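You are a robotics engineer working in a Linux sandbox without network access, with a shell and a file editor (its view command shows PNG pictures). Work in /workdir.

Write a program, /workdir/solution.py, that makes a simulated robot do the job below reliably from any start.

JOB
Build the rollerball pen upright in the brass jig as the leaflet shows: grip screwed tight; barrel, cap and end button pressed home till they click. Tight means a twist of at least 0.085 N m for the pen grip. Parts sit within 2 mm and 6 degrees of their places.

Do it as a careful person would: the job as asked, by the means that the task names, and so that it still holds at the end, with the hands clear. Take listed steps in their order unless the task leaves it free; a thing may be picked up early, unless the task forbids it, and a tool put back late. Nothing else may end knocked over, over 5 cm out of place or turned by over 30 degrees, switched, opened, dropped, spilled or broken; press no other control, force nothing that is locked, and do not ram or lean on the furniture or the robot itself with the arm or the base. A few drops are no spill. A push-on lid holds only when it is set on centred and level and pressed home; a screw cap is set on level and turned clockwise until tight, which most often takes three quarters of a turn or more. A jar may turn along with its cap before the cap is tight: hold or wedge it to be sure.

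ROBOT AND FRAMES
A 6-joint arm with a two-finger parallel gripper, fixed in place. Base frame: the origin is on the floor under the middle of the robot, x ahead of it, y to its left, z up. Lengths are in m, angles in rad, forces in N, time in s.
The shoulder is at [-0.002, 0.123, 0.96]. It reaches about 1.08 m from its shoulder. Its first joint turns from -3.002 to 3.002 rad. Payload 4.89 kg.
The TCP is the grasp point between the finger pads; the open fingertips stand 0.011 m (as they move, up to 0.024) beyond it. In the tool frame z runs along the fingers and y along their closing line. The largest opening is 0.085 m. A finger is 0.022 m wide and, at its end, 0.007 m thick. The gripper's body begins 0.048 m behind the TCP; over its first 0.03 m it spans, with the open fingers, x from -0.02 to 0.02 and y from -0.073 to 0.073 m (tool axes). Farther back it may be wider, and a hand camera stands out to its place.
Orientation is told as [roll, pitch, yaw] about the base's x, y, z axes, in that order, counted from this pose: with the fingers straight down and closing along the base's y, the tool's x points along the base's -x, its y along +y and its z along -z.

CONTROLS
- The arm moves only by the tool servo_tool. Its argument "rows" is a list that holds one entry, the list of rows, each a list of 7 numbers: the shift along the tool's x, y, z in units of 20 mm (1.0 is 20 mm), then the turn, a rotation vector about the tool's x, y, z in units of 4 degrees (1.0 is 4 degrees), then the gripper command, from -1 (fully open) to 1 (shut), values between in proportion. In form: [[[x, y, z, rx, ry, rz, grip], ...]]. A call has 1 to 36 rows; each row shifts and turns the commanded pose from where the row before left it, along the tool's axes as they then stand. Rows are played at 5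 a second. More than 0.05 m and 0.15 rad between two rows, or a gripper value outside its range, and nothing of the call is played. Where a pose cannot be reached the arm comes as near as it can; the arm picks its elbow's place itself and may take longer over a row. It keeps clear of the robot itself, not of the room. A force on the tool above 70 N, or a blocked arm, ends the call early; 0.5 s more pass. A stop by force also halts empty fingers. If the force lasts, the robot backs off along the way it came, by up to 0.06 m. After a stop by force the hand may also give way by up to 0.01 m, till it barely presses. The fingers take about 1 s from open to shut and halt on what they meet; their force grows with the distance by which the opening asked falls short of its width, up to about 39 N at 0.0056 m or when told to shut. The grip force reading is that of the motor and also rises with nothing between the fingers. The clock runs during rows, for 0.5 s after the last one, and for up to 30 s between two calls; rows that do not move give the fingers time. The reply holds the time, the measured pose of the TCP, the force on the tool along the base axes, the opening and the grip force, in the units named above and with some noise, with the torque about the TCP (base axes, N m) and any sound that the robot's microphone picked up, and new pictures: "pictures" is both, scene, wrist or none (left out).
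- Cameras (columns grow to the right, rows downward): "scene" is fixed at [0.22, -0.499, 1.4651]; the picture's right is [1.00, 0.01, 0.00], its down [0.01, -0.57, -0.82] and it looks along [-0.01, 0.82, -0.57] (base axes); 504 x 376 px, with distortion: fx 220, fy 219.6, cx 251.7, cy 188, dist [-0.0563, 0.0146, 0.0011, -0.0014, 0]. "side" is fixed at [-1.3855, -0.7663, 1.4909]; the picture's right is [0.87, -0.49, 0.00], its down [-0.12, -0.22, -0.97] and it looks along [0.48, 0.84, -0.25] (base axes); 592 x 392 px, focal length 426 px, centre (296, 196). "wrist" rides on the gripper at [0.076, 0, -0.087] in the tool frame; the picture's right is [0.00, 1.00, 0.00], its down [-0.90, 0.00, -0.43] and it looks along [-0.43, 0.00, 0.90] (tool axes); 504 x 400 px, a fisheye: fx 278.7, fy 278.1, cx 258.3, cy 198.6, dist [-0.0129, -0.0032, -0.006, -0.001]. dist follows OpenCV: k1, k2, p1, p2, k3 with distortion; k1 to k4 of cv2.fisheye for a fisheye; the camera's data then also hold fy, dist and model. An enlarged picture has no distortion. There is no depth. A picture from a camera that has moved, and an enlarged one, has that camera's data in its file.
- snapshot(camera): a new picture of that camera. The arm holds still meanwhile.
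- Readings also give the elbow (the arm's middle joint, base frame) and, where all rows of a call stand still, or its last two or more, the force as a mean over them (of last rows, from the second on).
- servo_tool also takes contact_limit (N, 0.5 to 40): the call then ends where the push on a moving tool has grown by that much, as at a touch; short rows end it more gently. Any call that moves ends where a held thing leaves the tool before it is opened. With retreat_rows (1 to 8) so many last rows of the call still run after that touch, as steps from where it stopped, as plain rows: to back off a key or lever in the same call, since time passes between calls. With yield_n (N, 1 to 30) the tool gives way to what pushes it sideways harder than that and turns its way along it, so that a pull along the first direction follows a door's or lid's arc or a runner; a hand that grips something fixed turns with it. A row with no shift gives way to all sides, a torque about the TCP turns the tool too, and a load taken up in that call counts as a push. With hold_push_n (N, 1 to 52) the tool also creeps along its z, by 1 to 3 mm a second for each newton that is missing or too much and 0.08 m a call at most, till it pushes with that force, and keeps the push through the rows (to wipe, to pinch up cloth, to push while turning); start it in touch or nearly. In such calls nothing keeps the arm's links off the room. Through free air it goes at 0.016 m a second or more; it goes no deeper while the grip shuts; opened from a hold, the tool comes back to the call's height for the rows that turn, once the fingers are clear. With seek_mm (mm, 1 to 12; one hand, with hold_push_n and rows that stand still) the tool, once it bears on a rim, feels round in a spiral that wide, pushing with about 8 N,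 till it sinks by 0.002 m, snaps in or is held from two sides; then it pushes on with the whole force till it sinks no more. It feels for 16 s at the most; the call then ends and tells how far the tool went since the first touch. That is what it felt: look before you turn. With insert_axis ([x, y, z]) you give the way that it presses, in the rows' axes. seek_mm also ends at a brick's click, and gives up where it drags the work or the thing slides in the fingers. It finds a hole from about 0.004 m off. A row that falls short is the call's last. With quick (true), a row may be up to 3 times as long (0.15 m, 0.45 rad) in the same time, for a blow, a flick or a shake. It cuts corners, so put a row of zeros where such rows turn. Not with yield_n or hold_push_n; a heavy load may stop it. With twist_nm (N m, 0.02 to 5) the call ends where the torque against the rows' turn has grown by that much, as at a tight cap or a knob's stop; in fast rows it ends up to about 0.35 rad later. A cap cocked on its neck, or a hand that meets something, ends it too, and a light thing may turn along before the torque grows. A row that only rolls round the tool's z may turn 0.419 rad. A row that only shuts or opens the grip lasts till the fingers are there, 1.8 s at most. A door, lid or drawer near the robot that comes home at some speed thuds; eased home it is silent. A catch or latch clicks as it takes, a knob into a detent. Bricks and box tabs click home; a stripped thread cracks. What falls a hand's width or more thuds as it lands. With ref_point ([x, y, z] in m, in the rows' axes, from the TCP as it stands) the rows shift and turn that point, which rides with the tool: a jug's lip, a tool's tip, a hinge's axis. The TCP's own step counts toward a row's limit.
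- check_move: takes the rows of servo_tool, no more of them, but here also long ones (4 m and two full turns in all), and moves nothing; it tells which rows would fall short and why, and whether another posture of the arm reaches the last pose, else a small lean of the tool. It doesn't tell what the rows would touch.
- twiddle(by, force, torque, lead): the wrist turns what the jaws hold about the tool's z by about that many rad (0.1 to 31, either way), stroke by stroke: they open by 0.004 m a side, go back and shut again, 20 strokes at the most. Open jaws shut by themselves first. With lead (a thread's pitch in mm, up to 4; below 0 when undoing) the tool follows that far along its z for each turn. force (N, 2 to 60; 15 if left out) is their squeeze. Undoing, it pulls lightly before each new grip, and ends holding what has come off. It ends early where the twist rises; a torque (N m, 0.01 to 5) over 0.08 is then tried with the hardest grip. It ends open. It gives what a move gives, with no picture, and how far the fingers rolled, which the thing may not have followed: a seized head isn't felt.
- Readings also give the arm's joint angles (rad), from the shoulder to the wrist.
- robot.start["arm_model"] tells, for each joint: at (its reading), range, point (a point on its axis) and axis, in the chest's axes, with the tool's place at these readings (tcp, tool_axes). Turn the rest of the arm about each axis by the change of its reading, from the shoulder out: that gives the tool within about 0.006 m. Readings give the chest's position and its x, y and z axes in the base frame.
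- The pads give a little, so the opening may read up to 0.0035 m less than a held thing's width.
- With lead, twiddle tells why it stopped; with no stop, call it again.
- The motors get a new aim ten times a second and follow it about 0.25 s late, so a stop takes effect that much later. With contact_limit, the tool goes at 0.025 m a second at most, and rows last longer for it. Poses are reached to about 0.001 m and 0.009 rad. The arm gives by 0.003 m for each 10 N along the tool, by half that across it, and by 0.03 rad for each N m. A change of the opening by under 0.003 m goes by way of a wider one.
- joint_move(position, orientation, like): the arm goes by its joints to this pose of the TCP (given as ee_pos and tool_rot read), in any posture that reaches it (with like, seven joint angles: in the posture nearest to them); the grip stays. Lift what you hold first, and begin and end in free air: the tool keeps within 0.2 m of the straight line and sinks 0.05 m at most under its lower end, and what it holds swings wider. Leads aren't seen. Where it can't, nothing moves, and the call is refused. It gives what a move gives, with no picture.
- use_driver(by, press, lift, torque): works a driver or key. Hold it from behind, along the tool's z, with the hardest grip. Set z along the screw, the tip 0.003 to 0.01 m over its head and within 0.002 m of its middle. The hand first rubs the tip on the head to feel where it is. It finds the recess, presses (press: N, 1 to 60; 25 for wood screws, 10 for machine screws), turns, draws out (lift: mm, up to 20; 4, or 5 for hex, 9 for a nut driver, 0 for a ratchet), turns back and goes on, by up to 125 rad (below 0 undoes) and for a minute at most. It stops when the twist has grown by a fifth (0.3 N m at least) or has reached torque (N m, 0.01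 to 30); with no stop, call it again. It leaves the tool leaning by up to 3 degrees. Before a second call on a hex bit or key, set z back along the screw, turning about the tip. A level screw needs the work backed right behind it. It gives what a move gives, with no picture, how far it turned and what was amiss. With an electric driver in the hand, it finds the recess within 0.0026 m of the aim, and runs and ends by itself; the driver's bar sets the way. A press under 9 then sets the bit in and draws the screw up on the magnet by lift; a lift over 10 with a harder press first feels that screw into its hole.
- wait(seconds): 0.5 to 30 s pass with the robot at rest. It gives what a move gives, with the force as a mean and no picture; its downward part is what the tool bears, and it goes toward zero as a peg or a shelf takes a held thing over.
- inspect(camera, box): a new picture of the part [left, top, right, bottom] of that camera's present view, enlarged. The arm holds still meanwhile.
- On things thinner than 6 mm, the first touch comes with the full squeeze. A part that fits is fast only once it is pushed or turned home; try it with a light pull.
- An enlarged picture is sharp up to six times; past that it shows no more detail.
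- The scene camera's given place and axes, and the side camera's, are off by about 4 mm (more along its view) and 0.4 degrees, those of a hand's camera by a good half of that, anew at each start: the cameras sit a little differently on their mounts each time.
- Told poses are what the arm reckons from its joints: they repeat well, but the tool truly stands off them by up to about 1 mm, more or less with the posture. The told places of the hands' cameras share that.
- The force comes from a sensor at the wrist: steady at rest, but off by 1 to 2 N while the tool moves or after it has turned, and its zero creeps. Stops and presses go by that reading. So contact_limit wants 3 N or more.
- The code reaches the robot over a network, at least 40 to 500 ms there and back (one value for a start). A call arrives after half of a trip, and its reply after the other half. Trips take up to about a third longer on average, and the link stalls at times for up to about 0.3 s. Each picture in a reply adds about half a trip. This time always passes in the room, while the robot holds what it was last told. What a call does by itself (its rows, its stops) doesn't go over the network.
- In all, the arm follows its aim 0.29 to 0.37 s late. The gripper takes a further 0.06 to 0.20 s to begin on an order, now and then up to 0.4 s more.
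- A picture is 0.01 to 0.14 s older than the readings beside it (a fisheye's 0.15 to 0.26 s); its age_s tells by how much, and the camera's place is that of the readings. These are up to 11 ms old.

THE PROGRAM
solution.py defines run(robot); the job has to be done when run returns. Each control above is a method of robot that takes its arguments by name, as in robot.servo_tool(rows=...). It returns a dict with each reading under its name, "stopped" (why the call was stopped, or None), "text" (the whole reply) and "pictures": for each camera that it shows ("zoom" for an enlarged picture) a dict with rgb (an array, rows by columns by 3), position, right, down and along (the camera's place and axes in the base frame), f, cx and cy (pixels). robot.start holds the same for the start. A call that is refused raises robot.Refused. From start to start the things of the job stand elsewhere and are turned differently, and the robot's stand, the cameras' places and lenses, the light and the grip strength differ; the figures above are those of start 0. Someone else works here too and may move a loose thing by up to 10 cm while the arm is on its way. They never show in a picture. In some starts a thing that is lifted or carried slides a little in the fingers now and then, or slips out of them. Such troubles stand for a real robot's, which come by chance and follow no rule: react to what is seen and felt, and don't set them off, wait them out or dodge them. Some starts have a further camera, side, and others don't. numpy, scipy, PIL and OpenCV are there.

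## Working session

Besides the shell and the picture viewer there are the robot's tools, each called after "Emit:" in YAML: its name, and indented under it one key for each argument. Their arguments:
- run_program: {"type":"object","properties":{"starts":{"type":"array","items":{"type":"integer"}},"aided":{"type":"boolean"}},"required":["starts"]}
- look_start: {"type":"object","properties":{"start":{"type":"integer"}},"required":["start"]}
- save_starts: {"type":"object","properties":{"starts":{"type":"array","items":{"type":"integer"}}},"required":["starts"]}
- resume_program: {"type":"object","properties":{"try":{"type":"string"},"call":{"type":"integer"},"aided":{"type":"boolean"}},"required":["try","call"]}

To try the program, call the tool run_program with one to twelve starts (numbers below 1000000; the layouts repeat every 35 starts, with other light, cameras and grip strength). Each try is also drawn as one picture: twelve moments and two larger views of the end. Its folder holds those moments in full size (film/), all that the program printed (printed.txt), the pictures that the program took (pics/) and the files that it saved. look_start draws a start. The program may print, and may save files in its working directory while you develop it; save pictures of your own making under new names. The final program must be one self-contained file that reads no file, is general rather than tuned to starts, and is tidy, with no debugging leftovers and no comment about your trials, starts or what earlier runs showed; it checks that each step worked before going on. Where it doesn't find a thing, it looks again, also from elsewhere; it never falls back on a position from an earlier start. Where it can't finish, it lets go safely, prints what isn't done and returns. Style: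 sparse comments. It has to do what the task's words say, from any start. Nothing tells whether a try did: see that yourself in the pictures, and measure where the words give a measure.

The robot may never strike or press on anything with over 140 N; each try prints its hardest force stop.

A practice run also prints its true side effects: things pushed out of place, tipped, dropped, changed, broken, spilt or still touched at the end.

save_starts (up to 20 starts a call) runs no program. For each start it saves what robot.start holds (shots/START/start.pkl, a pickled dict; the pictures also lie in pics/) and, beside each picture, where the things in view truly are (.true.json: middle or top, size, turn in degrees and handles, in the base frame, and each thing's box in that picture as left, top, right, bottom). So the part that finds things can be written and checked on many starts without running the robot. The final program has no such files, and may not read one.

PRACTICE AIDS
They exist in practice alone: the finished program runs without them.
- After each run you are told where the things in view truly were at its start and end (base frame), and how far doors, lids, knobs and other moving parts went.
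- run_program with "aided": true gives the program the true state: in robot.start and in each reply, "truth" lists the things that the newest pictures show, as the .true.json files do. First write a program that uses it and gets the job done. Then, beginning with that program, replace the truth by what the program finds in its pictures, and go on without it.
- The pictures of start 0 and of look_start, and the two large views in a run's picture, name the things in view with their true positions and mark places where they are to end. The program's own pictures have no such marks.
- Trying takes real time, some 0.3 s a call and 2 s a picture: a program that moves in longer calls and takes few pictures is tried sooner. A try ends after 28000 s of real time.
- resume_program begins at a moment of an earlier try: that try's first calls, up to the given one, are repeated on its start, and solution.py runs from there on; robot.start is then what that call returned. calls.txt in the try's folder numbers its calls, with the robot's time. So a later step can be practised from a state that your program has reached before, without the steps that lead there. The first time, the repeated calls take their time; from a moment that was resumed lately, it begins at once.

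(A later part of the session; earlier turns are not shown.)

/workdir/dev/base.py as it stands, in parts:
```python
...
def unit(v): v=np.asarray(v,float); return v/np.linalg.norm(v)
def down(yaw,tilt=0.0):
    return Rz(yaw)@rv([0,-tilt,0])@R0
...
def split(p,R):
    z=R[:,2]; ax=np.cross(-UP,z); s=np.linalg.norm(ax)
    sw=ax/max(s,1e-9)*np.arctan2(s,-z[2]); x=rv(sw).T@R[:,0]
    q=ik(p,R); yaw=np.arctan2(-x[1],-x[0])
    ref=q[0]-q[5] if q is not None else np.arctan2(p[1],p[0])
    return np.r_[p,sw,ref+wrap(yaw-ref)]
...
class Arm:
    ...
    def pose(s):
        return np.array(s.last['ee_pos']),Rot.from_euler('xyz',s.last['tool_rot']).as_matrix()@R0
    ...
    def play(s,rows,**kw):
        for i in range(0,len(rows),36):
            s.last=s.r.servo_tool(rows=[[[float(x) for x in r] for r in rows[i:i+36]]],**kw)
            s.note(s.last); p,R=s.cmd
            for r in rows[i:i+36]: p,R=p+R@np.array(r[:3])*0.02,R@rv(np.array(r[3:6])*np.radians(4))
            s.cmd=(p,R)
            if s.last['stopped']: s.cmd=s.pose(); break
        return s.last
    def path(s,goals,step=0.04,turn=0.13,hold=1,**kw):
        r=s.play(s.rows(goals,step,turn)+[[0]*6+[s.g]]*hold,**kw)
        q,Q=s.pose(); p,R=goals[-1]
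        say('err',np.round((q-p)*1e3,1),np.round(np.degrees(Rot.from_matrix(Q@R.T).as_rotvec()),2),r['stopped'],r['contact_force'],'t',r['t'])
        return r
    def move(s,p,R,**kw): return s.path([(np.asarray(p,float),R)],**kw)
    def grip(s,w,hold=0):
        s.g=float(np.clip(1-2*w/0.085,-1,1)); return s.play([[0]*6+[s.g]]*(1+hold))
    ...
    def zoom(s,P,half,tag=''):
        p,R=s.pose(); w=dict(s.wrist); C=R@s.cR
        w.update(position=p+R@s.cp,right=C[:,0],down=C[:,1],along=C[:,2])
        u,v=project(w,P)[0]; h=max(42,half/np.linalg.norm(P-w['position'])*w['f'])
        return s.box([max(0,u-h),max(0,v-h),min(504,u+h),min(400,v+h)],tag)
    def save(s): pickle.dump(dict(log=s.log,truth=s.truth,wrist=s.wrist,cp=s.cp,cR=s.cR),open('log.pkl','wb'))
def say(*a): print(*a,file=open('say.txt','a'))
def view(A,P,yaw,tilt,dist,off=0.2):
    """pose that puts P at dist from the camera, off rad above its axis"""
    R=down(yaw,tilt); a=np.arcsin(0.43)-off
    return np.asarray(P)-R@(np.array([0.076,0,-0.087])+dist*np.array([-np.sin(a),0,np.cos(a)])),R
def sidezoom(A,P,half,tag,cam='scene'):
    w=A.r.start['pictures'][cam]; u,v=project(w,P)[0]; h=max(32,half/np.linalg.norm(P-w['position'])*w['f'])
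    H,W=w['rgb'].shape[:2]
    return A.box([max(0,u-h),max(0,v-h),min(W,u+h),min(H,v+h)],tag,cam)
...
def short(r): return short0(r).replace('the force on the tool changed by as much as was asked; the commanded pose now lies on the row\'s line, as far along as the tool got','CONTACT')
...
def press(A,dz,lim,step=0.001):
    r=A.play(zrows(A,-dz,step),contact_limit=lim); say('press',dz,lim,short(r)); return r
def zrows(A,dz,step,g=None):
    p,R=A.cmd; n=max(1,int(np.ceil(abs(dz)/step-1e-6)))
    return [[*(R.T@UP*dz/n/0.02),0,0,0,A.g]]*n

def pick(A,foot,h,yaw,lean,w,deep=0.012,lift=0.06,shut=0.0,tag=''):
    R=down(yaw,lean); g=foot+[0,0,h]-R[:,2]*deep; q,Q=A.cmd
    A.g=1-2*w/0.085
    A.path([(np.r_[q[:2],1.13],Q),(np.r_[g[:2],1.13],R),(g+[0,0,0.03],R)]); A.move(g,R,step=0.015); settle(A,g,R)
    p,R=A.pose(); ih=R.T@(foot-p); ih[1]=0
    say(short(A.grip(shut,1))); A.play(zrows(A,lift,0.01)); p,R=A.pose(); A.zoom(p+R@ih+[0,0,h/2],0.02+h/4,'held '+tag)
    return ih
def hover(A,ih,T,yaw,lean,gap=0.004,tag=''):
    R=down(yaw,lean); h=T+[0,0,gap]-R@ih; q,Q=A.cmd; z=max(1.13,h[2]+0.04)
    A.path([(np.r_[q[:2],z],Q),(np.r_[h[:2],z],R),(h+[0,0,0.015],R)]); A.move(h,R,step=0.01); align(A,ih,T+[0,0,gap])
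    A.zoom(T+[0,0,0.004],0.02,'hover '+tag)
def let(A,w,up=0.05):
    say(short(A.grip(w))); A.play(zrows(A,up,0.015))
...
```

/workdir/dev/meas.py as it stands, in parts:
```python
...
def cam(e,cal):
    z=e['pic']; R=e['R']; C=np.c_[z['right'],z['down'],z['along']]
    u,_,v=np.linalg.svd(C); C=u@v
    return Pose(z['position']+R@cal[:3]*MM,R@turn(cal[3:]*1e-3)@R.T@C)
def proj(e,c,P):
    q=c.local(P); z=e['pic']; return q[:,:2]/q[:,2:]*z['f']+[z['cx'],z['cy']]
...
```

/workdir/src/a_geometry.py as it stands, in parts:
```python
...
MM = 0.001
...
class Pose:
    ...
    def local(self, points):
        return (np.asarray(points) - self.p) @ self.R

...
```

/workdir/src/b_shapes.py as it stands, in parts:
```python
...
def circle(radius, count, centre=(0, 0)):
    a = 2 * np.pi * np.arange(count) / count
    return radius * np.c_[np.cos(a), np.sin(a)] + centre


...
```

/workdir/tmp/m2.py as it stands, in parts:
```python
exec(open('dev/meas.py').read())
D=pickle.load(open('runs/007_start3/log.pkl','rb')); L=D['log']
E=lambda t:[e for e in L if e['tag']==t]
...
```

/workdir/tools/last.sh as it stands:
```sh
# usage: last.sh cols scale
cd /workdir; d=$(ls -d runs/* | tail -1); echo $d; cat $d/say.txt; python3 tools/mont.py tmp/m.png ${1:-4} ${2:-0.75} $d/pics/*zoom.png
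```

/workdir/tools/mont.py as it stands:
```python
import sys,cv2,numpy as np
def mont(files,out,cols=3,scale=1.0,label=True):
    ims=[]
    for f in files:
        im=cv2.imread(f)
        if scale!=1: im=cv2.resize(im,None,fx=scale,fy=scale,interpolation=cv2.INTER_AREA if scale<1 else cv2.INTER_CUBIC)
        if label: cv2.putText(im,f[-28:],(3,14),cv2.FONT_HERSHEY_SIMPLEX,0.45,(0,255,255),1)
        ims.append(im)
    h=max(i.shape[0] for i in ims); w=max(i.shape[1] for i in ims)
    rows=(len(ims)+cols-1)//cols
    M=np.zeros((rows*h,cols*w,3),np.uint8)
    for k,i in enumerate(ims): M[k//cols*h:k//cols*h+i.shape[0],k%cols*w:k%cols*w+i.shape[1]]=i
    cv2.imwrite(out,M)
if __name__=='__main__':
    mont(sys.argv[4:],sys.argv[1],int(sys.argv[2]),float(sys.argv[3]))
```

```bash
bash /workdir/tools/last.sh 5 0.65| grep -v '^err\|^  d'; tail -1 /workdir/runs/013*/calls.txt
```

```text
runs/013_start3
settled 0 [-0.2 -0.1 -0.5]
ee_pos: [0.6678, 0.4257, 1.0295] | contact_force: [-0.6, 0.9, -1.0] | mean force: [-0.66, 0.66, -1.13] | grip_width: 0.0061
settled 3 [ 0.6 -0.3 -0.3]
press 0.012 3 ee_pos: [0.6238, 0.2884, 1.1249] | contact_force: [0.5, -0.1, 0.2] | grip_width: 0.0061
press 0.07 4 ee_pos: [0.6233, 0.2882, 1.0539] | contact_force: [-0.2, 0.3, 0.6] | grip_width: 0.0061
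press 0.02 3 ee_pos: [0.6233, 0.2883, 1.0391] | contact_force: [-0.2, -0.2, 0.3] | grip_width: 0.0061 | stopped in row 18: CONTACT
ee_pos: [0.6233, 0.2883, 1.0391] | contact_force: [-0.1, 0.0, -0.2] | mean force: [-0.19, -0.16, -0.2] | grip_width: 0.0249
{'name': 'ink refill', 'centre': [0.626, 0.286, 0.977], 'size': [0.006, 0.006, 0.123], 'yaw': -180.0, 'tilt': 0, 'foot_top_z': [0.916, 1.039]}
settled 0 [-0.1  0.1  0.4]
ee_pos: [0.7271, 0.4462, 0.9597] | contact_force: [-0.7, 0.9, -0.7] | mean force: [-0.45, 0.76, -0.89] | grip_width: 0.0163
settled 0 [-0.2 -0.1 -0.1]
press 0.032 3 ee_pos: [0.6245, 0.2877, 1.0359] | contact_force: [-0.2, 0.2, -0.2] | grip_width: 0.0163
press 0.016 3 ee_pos: [0.6248, 0.2874, 1.0221] | contact_force: [0.3, 0.2, 0.4] | grip_width: 0.0163 | stopped in row 16: CONTACT
ee_pos: [0.6248, 0.2874, 1.0221] | contact_force: [0.6, 0.1, 0.3] | mean force: [0.42, 0.19, 0.34] | grip_width: 0.0325
{'name': 'trim ring', 'centre': [0.626, 0.287, 1.002], 'size': [0.018, 0.018, 0.004], 'yaw': 172.0, 'tilt': 0, 'foot_top_z': [1.0, 1.004]}
settled 0 [-0.1  0.2 -0.5]
ee_pos: [0.3791, 0.2019, 0.9455] | contact_force: [0.7, 0.2, -0.8] | mean force: [0.73, 0.08, -0.59] | grip_width: 0.0137
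settled 3 [ 0.6  0.2 -0. ]
press 0.032 3 ee_pos: [0.6257, 0.2875, 1.0418] | contact_force: [0.2, 0.3, 0.3] | grip_width: 0.0137
press 0.012 4 ee_pos: [0.6252, 0.2872, 1.0345] | contact_force: [0.2, 0.0, -0.3] | grip_width: 0.0137 | stopped in row 9: CONTACT
{'name': 'pen grip', 'centre': [0.626, 0.287, 1.022], 'size': [0.014, 0.014, 0.03], 'yaw': 79.0, 'tilt': 0, 'foot_top_z': [1.007, 1.037]}
78 148.9 s inspect
```

View /workdir/tmp/m.png

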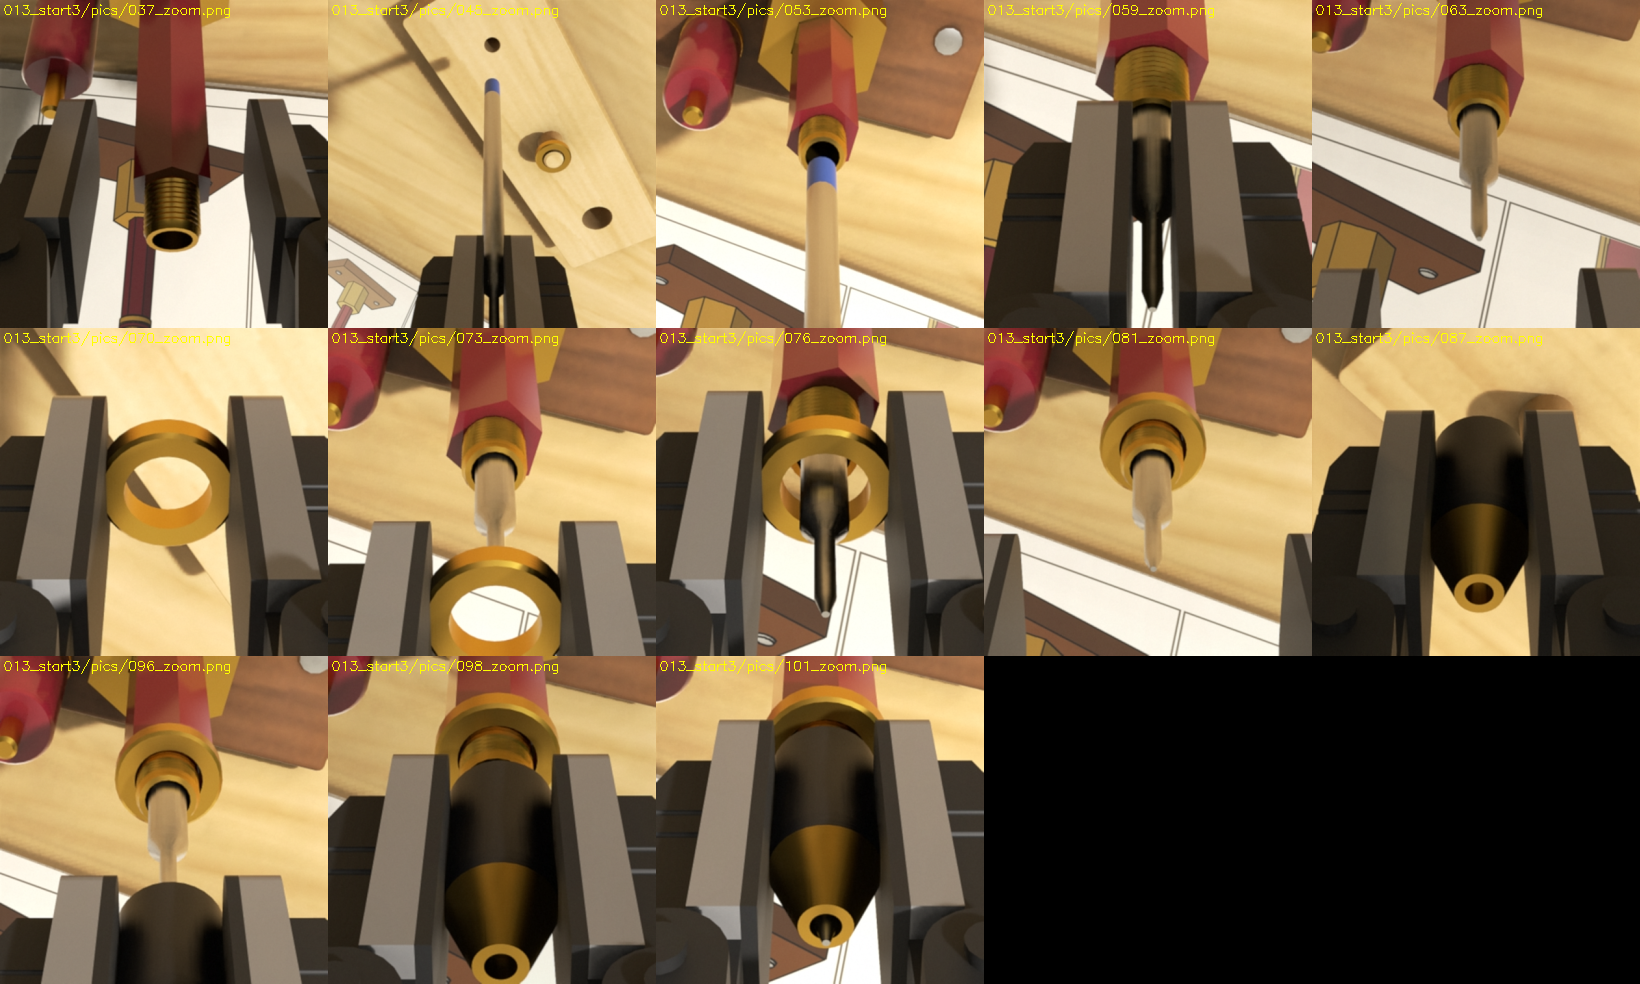

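```bash
cd /workdir
cat > dev/e8.py <<'E'
def run(robot):
    A=Arm(robot); A.g=1
    for k in range(3):
        r=robot.twiddle(by=12,lead=1.0,torque=0.11); A.last=r; say(r['text'].split('chest axes')[-1],short(r)); say(list(r.keys()))
        A.zoom(J+[0,0,0.115],0.02,'in'); say(A.truth['pen grip'])
    A.save()
E
cat dev/base.py dev/e8.py > solution.py
```

```text
(no output)
```

Emit:
resume_program:
  try: "runs/013_start3"
  call: 78
  aided: true

```text
start 3: the program ran to its end; ended at 254 s after 7 calls; force stops 0; side effects: none; picture: runs/014_start3/film.png
truly, at the start (base frame, m): ink refill middle [0.671, 0.425, 0.967], turned -160.0 degrees; trim ring middle [0.728, 0.445, 0.94], turned -160.0 degrees; pocket clip middle [0.456, 0.271, 0.925], turned 64.0 degrees; pen barrel middle [0.784, 0.466, 0.955], turned -160.0 degrees; pen grip middle [0.38, 0.201, 0.933], turned 109.0 degrees; pen cap middle [0.618, 0.255, 0.94], turned -39.0 degrees; end button middle [0.486, 0.046, 0.907], turned 137.0 degrees; leaflet middle [0.8, 0.196, 1.033], turned -143.0 degrees
truly, at the end (base frame, m): ink refill middle [0.626, 0.286, 0.978], turned 178.0 degrees; trim ring middle [0.625, 0.287, 1.002], turned 169.0 degrees; pocket clip middle [0.456, 0.271, 0.925], turned 64.0 degrees; pen barrel middle [0.626, 0.287, 0.961], turned 162.0 degrees; pen grip middle [0.626, 0.286, 1.019], turned 56.0 degrees; pen cap middle [0.618, 0.255, 0.94], turned -39.0 degrees; end button middle [0.486, 0.046, 0.907], turned 137.0 degrees; leaflet middle [0.8, 0.196, 1.033], turned -143.0 degrees; pen parts block middle [0.728, 0.445, 0.922], turned -160.0 degrees; peg board middle [0.425, 0.275, 0.934], turned -138.0 degrees; top drawer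 middle [0.619, 0.301, 0.779], slid to 0.0 (shut 0.0, open 0.475); second drawer middle [0.619, 0.301, 0.635], slid to 0.0 (shut 0.0, open 0.475)
truly, parts that move: top drawer slides from 0 (shut) to 475 (open) mm: 0 at the start, 0 to 0 on the way, 0 at the end; second drawer slides from 0 (shut) to 475 (open) mm: 0 at the start, 0 to 0 on the way, 0 at the end
```

```bash
bash /workdir/tools/last.sh 5 0.65| grep -v '^err\|^  d'; tail -7 /workdir/runs/014*/calls.txt
```

```text
runs/014_start3
: [[1.0, 0.0, 0.0], [0.0, 1.0, 0.0], [0.0, 0.0, 1.0]]
fingers rolled: 12.008
strokes: 6 ee_pos: [0.6253, 0.2869, 1.0334] | contact_force: [0.2, -0.3, -1.4] | mean force: [0.12, -0.12, -1.47] | grip_width: 0.0217 | fingers rolled: 12.008 | strokes: 6
['stopped', 'text', 't', 'ee_pos', 'tool_rot', 'contact_force', 'mean force', 'torque', 'grip_width', 'grip_force', 'joint angles', 'elbow', 'chest position', 'chest axes', 'fingers rolled', 'strokes', 'truth', 'pictures']
{'name': 'pen grip', 'centre': [0.626, 0.287, 1.02], 'size': [0.014, 0.014, 0.03], 'yaw': 112.0, 'tilt': 1, 'foot_top_z': [1.005, 1.035]}
: [[1.0, 0.0, 0.0], [0.0, 1.0, 0.0], [0.0, 0.0, 1.0]]
fingers rolled: 6.824
strokes: 5
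stopped: the twist at the wrist rose to the torque asked for ee_pos: [0.6252, 0.2859, 1.0331] | contact_force: [0.5, -0.5, -1.6] | mean force: [0.43, -0.32, -1.48] | grip_width: 0.022 | fingers rolled: 6.824 | strokes: 5 | stopped: the twist at the wrist rose to the torque asked for
['stopped', 'text', 't', 'ee_pos', 'tool_rot', 'contact_force', 'mean force', 'torque', 'grip_width', 'grip_force', 'joint angles', 'elbow', 'chest position', 'chest axes', 'fingers rolled', 'strokes', 'truth', 'pictures']
{'name': 'pen grip', 'centre': [0.626, 0.286, 1.019], 'size': [0.014, 0.014, 0.03], 'yaw': 56.0, 'tilt': 0, 'foot_top_z': [1.004, 1.034]}
: [[1.0, 0.0, 0.0], [0.0, 1.0, 0.0], [0.0, 0.0, 1.0]]
fingers rolled: 0.0
strokes: 2
stopped: the twist at the wrist rose to the torque asked for ee_pos: [0.6252, 0.2861, 1.0329] | contact_force: [0.6, -0.4, -0.8] | mean force: [0.56, -0.03, -0.89] | grip_width: 0.0217 | fingers rolled: 0.0 | strokes: 2 | stopped: the twist at the wrist rose to the torque asked for
['stopped', 'text', 't', 'ee_pos', 'tool_rot', 'contact_force', 'mean force', 'torque', 'grip_width', 'grip_force', 'joint angles', 'elbow', 'chest position', 'chest axes', 'fingers rolled', 'strokes', 'truth', 'pictures']
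{'name': 'pen grip', 'centre': [0.626, 0.286, 1.019], 'size': [0.014, 0.014, 0.03], 'yaw': 56.0, 'tilt': 0, 'foot_top_z': [1.004, 1.034]}
79 149.3 s snapshot
80 201.4 s twiddle
81 201.7 s inspect
82 240.3 s twiddle
83 240.6 s inspect
84 253.4 s twiddle
85 253.7 s inspect
```

```bash
cd /workdir
cat > dev/e9.py <<'E'
def run(robot):
    A=Arm(robot); p,R=A.pose()
    A.move(p+[0,0,0.06],R)
    sc=robot.start['pictures']['scene']; sp=sc['position']; d=unit(np.r_[sc['along'][:2],0]); c=sp+d*0.45; c[2]=sp[2]-0.16; yaw=np.arctan2(d[1],d[0])
    say(sp,c)
    for dd in (0,-1.57,-3.14):
        y=yaw+dd
        A.move(c,down(y)); sidezoom(A,c+[0,0,0.05],0.13,'hand')
        A.grip(0.03); sidezoom(A,c+[0,0,0.01],0.06,'hand'); A.grip(0.085)
    A.save()
E
cat dev/base.py dev/e9.py > solution.py
```

```text
(no output)
```

Emit:
run_program:
  starts: [14]
  aided: true

```text
start 14: the program ran to its end; ended at 27 s after 17 calls; force stops 0; side effects: none; picture: runs/015_start14/film.png
truly, at the start (base frame, m): ink refill middle [0.672, 0.474, 0.967], turned -106.0 degrees; pocket clip middle [0.54, 0.175, 0.926], turned 12.0 degrees; pen barrel middle [0.705, 0.59, 0.955], turned -106.0 degrees; pen grip middle [0.58, 0.3, 0.933], turned 89.0 degrees; pen cap middle [0.592, 0.357, 0.928], turned 18.0 degrees; end button middle [0.38, 0.245, 0.907], turned 126.0 degrees; peg board middle [0.536, 0.217, 0.934], turned -143.0 degrees
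truly, at the end (base frame, m): ink refill middle [0.672, 0.474, 0.967], turned -106.0 degrees; trim ring middle [0.688, 0.532, 0.94], turned -106.0 degrees; pocket clip middle [0.54, 0.175, 0.926], turned 12.0 degrees; pen barrel middle [0.705, 0.59, 0.955], turned -106.0 degrees; pen grip middle [0.58, 0.3, 0.933], turned 89.0 degrees; pen cap middle [0.592, 0.357, 0.928], turned 18.0 degrees; end button middle [0.38, 0.245, 0.907], turned 126.0 degrees; pen parts block middle [0.688, 0.532, 0.922], turned -106.0 degrees
```

```bash
cd /workdir; cat > tmp/h.py <<'E'
exec(open('dev/meas.py').read())
import glob
L=pickle.load(open(sorted(glob.glob('runs/015*'))[0]+'/log.pkl','rb'))['log']
ims=[]
for e in L:
    c=cam(e,np.zeros(6)); T=Pose(e['p'],e['R']); im=e['pic']['rgb'][...,::-1].copy()
    im=cv2.resize(cv2.convertScaleAbs(np.sqrt(im/255.)*255),None,fx=1.2,fy=1.2)
    v=T.local(c.p); ax=0 if abs(v[1])>abs(v[0]) else 1
    for a in range(-100,101,20):
        for z in range(-160,41,20):
            P=np.zeros(3); P[ax]=a; P[2]=z; u=proj(e,c,T(P[None]*MM))[0]*1.2
            cv2.circle(im,(int(u[0]),int(u[1])),2 if (a and z) else 3,(0,255,255) if (a and z) else (0,0,255),-1)
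    cv2.putText(im,f"eye {np.round(v*1e3)} w {e['w']}",(5,15),0,0.5,(0,0,255),1); ims.append(im)
cv2.imwrite('tmp/m.png',np.vstack([np.hstack(ims[0::2]),np.hstack(ims[1::2])]))
E
python3 tmp/h.py
```

```text
(no output)
```

View /workdir/tmp/m.png

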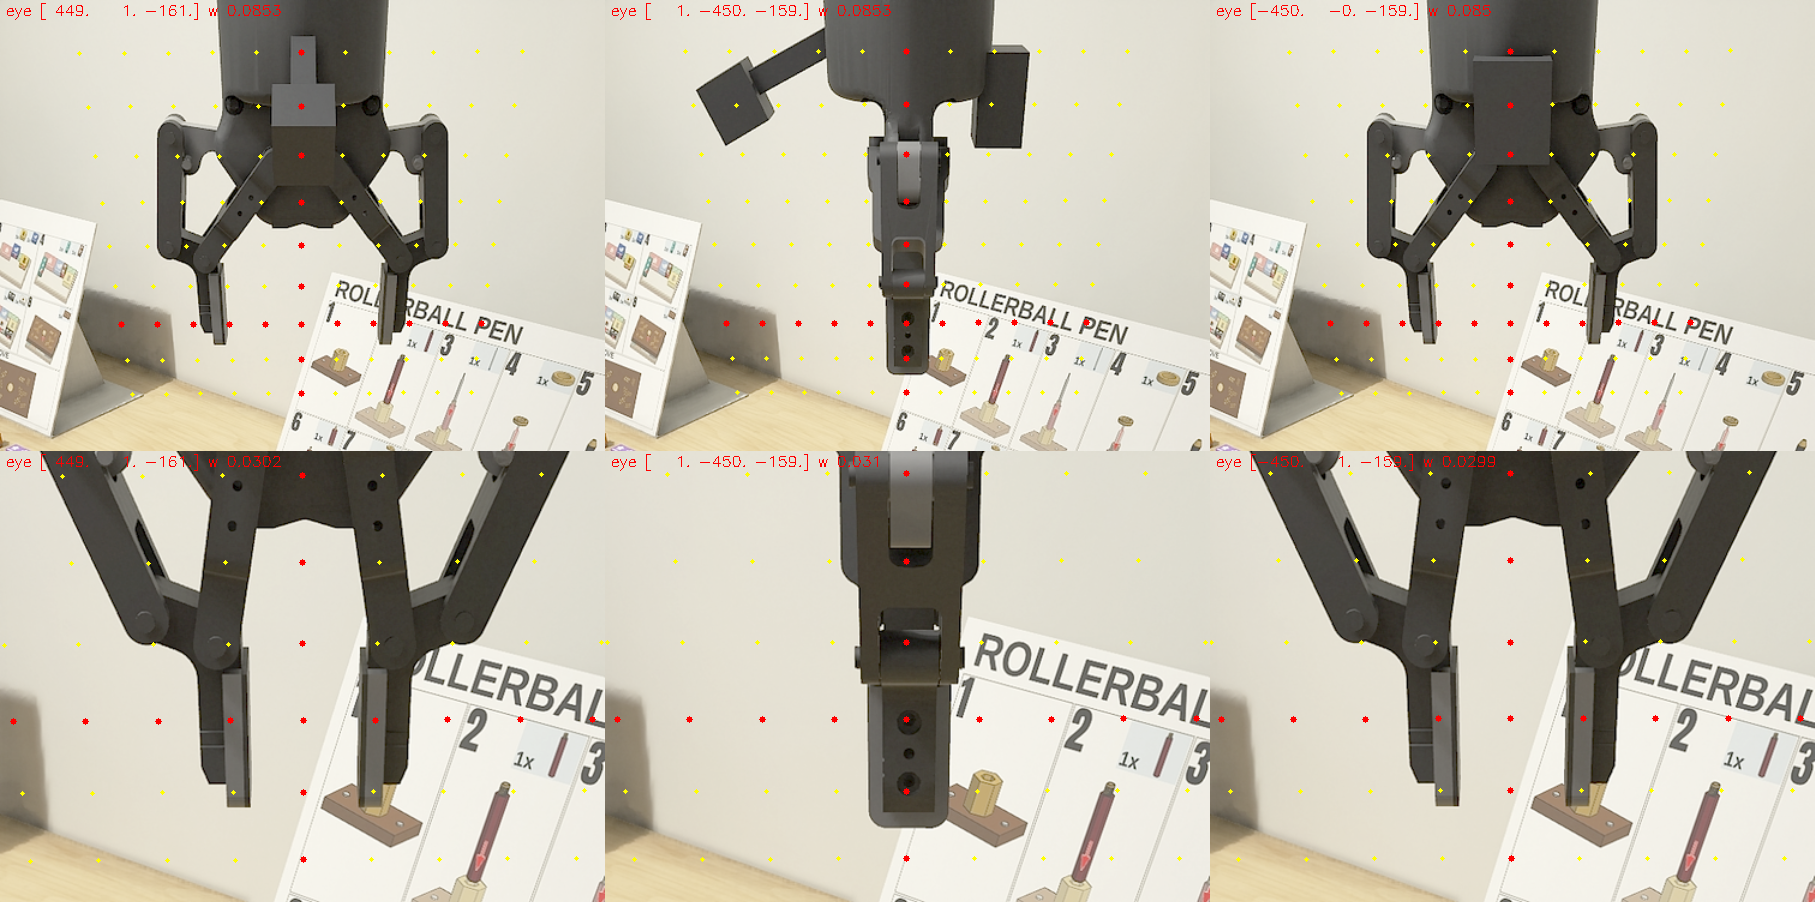

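```bash
cd /workdir
cat > dev/e8.py <<'E'
def run(robot):
    A=Arm(robot); A.g=1
    for t in (0.13,0.16,0.2,0.25,0.32,0.45):
        r=robot.twiddle(by=1.0,lead=1.0,torque=t); A.last=r; say(t,short(r))
        A.zoom(J+[0,0,0.115],0.02,'in'); say(A.truth['pen grip']['yaw'],A.truth['pen barrel']['yaw'])
        if 'crack' in r['text']: break
E
cat dev/base.py dev/e8.py > solution.py
```

```text
(no output)
```

Emit:
resume_program:
  try: "runs/014_start3"
  call: 83
  aided: true

```text
start 3: the program ran to its end; ended at 322 s after 13 calls; force stops 0; side effects: none; picture: runs/016_start3/film.png
truly, at the start (base frame, m): ink refill middle [0.671, 0.425, 0.967], turned -160.0 degrees; trim ring middle [0.728, 0.445, 0.94], turned -160.0 degrees; pocket clip middle [0.456, 0.271, 0.925], turned 64.0 degrees; pen barrel middle [0.784, 0.466, 0.955], turned -160.0 degrees; pen grip middle [0.38, 0.201, 0.933], turned 109.0 degrees; pen cap middle [0.618, 0.255, 0.94], turned -39.0 degrees; end button middle [0.486, 0.046, 0.907], turned 137.0 degrees; leaflet middle [0.8, 0.196, 1.033], turned -143.0 degrees
truly, at the end (base frame, m): ink refill middle [0.626, 0.286, 0.977], turned 175.0 degrees; trim ring middle [0.625, 0.287, 1.002], turned 165.0 degrees; pocket clip middle [0.456, 0.271, 0.925], turned 64.0 degrees; pen barrel middle [0.626, 0.287, 0.961], turned 160.0 degrees; pen grip middle [0.626, 0.287, 1.019], turned 45.0 degrees; pen cap middle [0.618, 0.255, 0.94], turned -39.0 degrees; end button middle [0.486, 0.046, 0.907], turned 137.0 degrees; leaflet middle [0.8, 0.196, 1.033], turned -143.0 degrees; pen parts block middle [0.728, 0.445, 0.922], turned -160.0 degrees; peg board middle [0.425, 0.275, 0.934],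 turned -138.0 degrees; top drawer middle [0.619, 0.301, 0.779], slid to 0.0 (shut 0.0, open 0.475); second drawer middle [0.619, 0.301, 0.635], slid to 0.0 (shut 0.0, open 0.475)
truly, parts that move: top drawer slides from 0 (shut) to 475 (open) mm: 0 at the start, 0 to 0 on the way, 0 at the end; second drawer slides from 0 (shut) to 475 (open) mm: 0 at the start, 0 to 0 on the way, 0 at the end
```

```bash
cd /workdir; cat $(ls -d runs/* | tail -1)/say.txt | cut -c1-20,100-330
cat > dev/e10.py <<'E'
def run(robot):
    A=Arm(robot); A.g=1-2*0.03/0.085; A.play(zrows(A,0.06,0.015))
    ih=pick(A,np.array([617.13,255.15,912.2])*mm,0.034,rad(76),0.5,0.034,deep=0.012,lift=0.13,tag='cap')
    hover(A,ih,J+[0,0,0.104],rad(-20),0.5,gap=0.04,tag='cap')
    press(A,0.02,4,0.002); A.zoom(J+[0,0,0.115],0.03,'in')
    for k in range(5):
        r=press(A,0.007,10)
        if 'heard' in r['text']: break
    let(A,0.034,0.05); A.zoom(J+[0,0,0.135],0.035,'done'); say(A.truth['pen cap'])
    P=np.array([0.456,0.271,0.925]); A.grip(0.085)
    for y,t in ((0,0),(1.2,0),(2.2,0),(-1.2,0.3),(0.6,0.5),(-2.2,0)):
        p,R=view(A,P,y,t,0.16); q,Q=A.cmd
        A.path([(np.r_[q[:2],1.13],Q),(np.r_[p[:2],1.13],R),(p,R)],hold=2); A.zoom(P,0.028,'clip')
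    A.save()
E
cat dev/base.py dev/e10.py > solution.py
```

```text
0.13 ee_pos: [0.62520.94] | grip_width: 0.0217 | fingers rolled: 0.0 | strokes: 2 | stopped: the twist at the wrist rose to the torque asked for
56.0 162.0
0.16 ee_pos: [0.6249 -0.54] | grip_width: 0.0217 | fingers rolled: 0.262 | strokes: 2 | stopped: the twist at the wrist rose to the torque asked for
55.0 162.0
0.2 ee_pos: [0.6251,, -0.06] | grip_width: 0.0217 | fingers rolled: 0.0 | strokes: 2 | stopped: the twist at the wrist rose to the torque asked for
50.0 161.0
0.25 ee_pos: [0.62521, 1.24] | grip_width: 0.022 | fingers rolled: 0.995 | strokes: 1
47.0 160.0
0.32 ee_pos: [0.62511, 0.93] | grip_width: 0.022 | fingers rolled: 0.995 | strokes: 2
46.0 160.0
0.45 ee_pos: [0.62547, 1.18] | grip_width: 0.0217 | fingers rolled: 0.995 | strokes: 2
45.0 160.0
```

Emit:
resume_program:
  try: "runs/014_start3"
  call: 83
  aided: true

```text
start 3: the program ran to its end; ended at 327 s after 38 calls; force stops 0; side effects: none; picture: runs/017_start3/film.png
truly, at the start (base frame, m): ink refill middle [0.671, 0.425, 0.967], turned -160.0 degrees; trim ring middle [0.728, 0.445, 0.94], turned -160.0 degrees; pocket clip middle [0.456, 0.271, 0.925], turned 64.0 degrees; pen barrel middle [0.784, 0.466, 0.955], turned -160.0 degrees; pen grip middle [0.38, 0.201, 0.933], turned 109.0 degrees; pen cap middle [0.618, 0.255, 0.94], turned -39.0 degrees; end button middle [0.486, 0.046, 0.907], turned 137.0 degrees; leaflet middle [0.8, 0.196, 1.033], turned -143.0 degrees
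truly, at the end (base frame, m): pocket clip middle [0.456, 0.271, 0.925], turned 64.0 degrees; pen barrel middle [0.625, 0.287, 0.961], turned 162.0 degrees; pen cap middle [0.625, 0.287, 1.033], turned -135.0 degrees; peg board middle [0.425, 0.275, 0.934], turned -138.0 degrees; top drawer middle [0.619, 0.301, 0.779], slid to 0.0 (shut 0.0, open 0.475); leaflet middle [0.8, 0.196, 1.033], turned -143.0 degrees; pen parts block middle [0.728, 0.445, 0.922], turned -160.0 degrees; second drawer middle [0.619, 0.301, 0.635], slid to 0.0 (shut 0.0, open 0.475)
truly, parts that move: top drawer slides from 0 (shut) to 475 (open) mm: 0 at the start, 0 to 0 on the way, 0 at the end; second drawer slides from 0 (shut) to 475 (open) mm: 0 at the start, 0 to 0 on the way, 0 at the end
```

```bash
bash /workdir/tools/last.sh 5 0.65| grep -v '^err\|^  d'; tail -1 /workdir/runs/017*/calls.txt
```

```text
runs/017_start3
settled 1 [-0.2 -0.1  0.2]
ee_pos: [0.6155, 0.2494, 0.9569] | contact_force: [-0.9, -1.1, -3.2] | mean force: [-0.65, -1.39, -3.25] | grip_width: 0.0177
settled 3 [-1.  -0.5  0.8]
press 0.02 4 ee_pos: [0.6195, 0.2889, 1.0697] | contact_force: [0.7, -0.8, 2.1] | grip_width: 0.0177
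press 0.007 10 ee_pos: [0.6195, 0.2889, 1.0619] | contact_force: [1.8, -1.2, 0.9] | grip_width: 0.0177
press 0.007 10 ee_pos: [0.6196, 0.2889, 1.055] | contact_force: [1.6, -1.2, 0.9] | grip_width: 0.0177
press 0.007 10 ee_pos: [0.6194, 0.2887, 1.05] | contact_force: [1.5, -1.3, 6.0] | grip_width: 0.0177
press 0.007 10 ee_pos: [0.6195, 0.2887, 1.0489] | contact_force: [0.7, -0.6, 1.1] | grip_width: 0.0177 | heard: snap | stopped in row 7: CONTACT
ee_pos: [0.6187, 0.2887, 1.0489] | contact_force: [0.1, -0.7, -0.4] | mean force: [0.31, -0.39, -0.2] | grip_width: 0.0344
{'name': 'pen cap', 'centre': [0.625, 0.287, 1.033], 'size': [0.018, 0.018, 0.057], 'yaw': -135.0, 'tilt': 0, 'foot_top_z': [1.004, 1.061]}
121 326.3 s inspect
```

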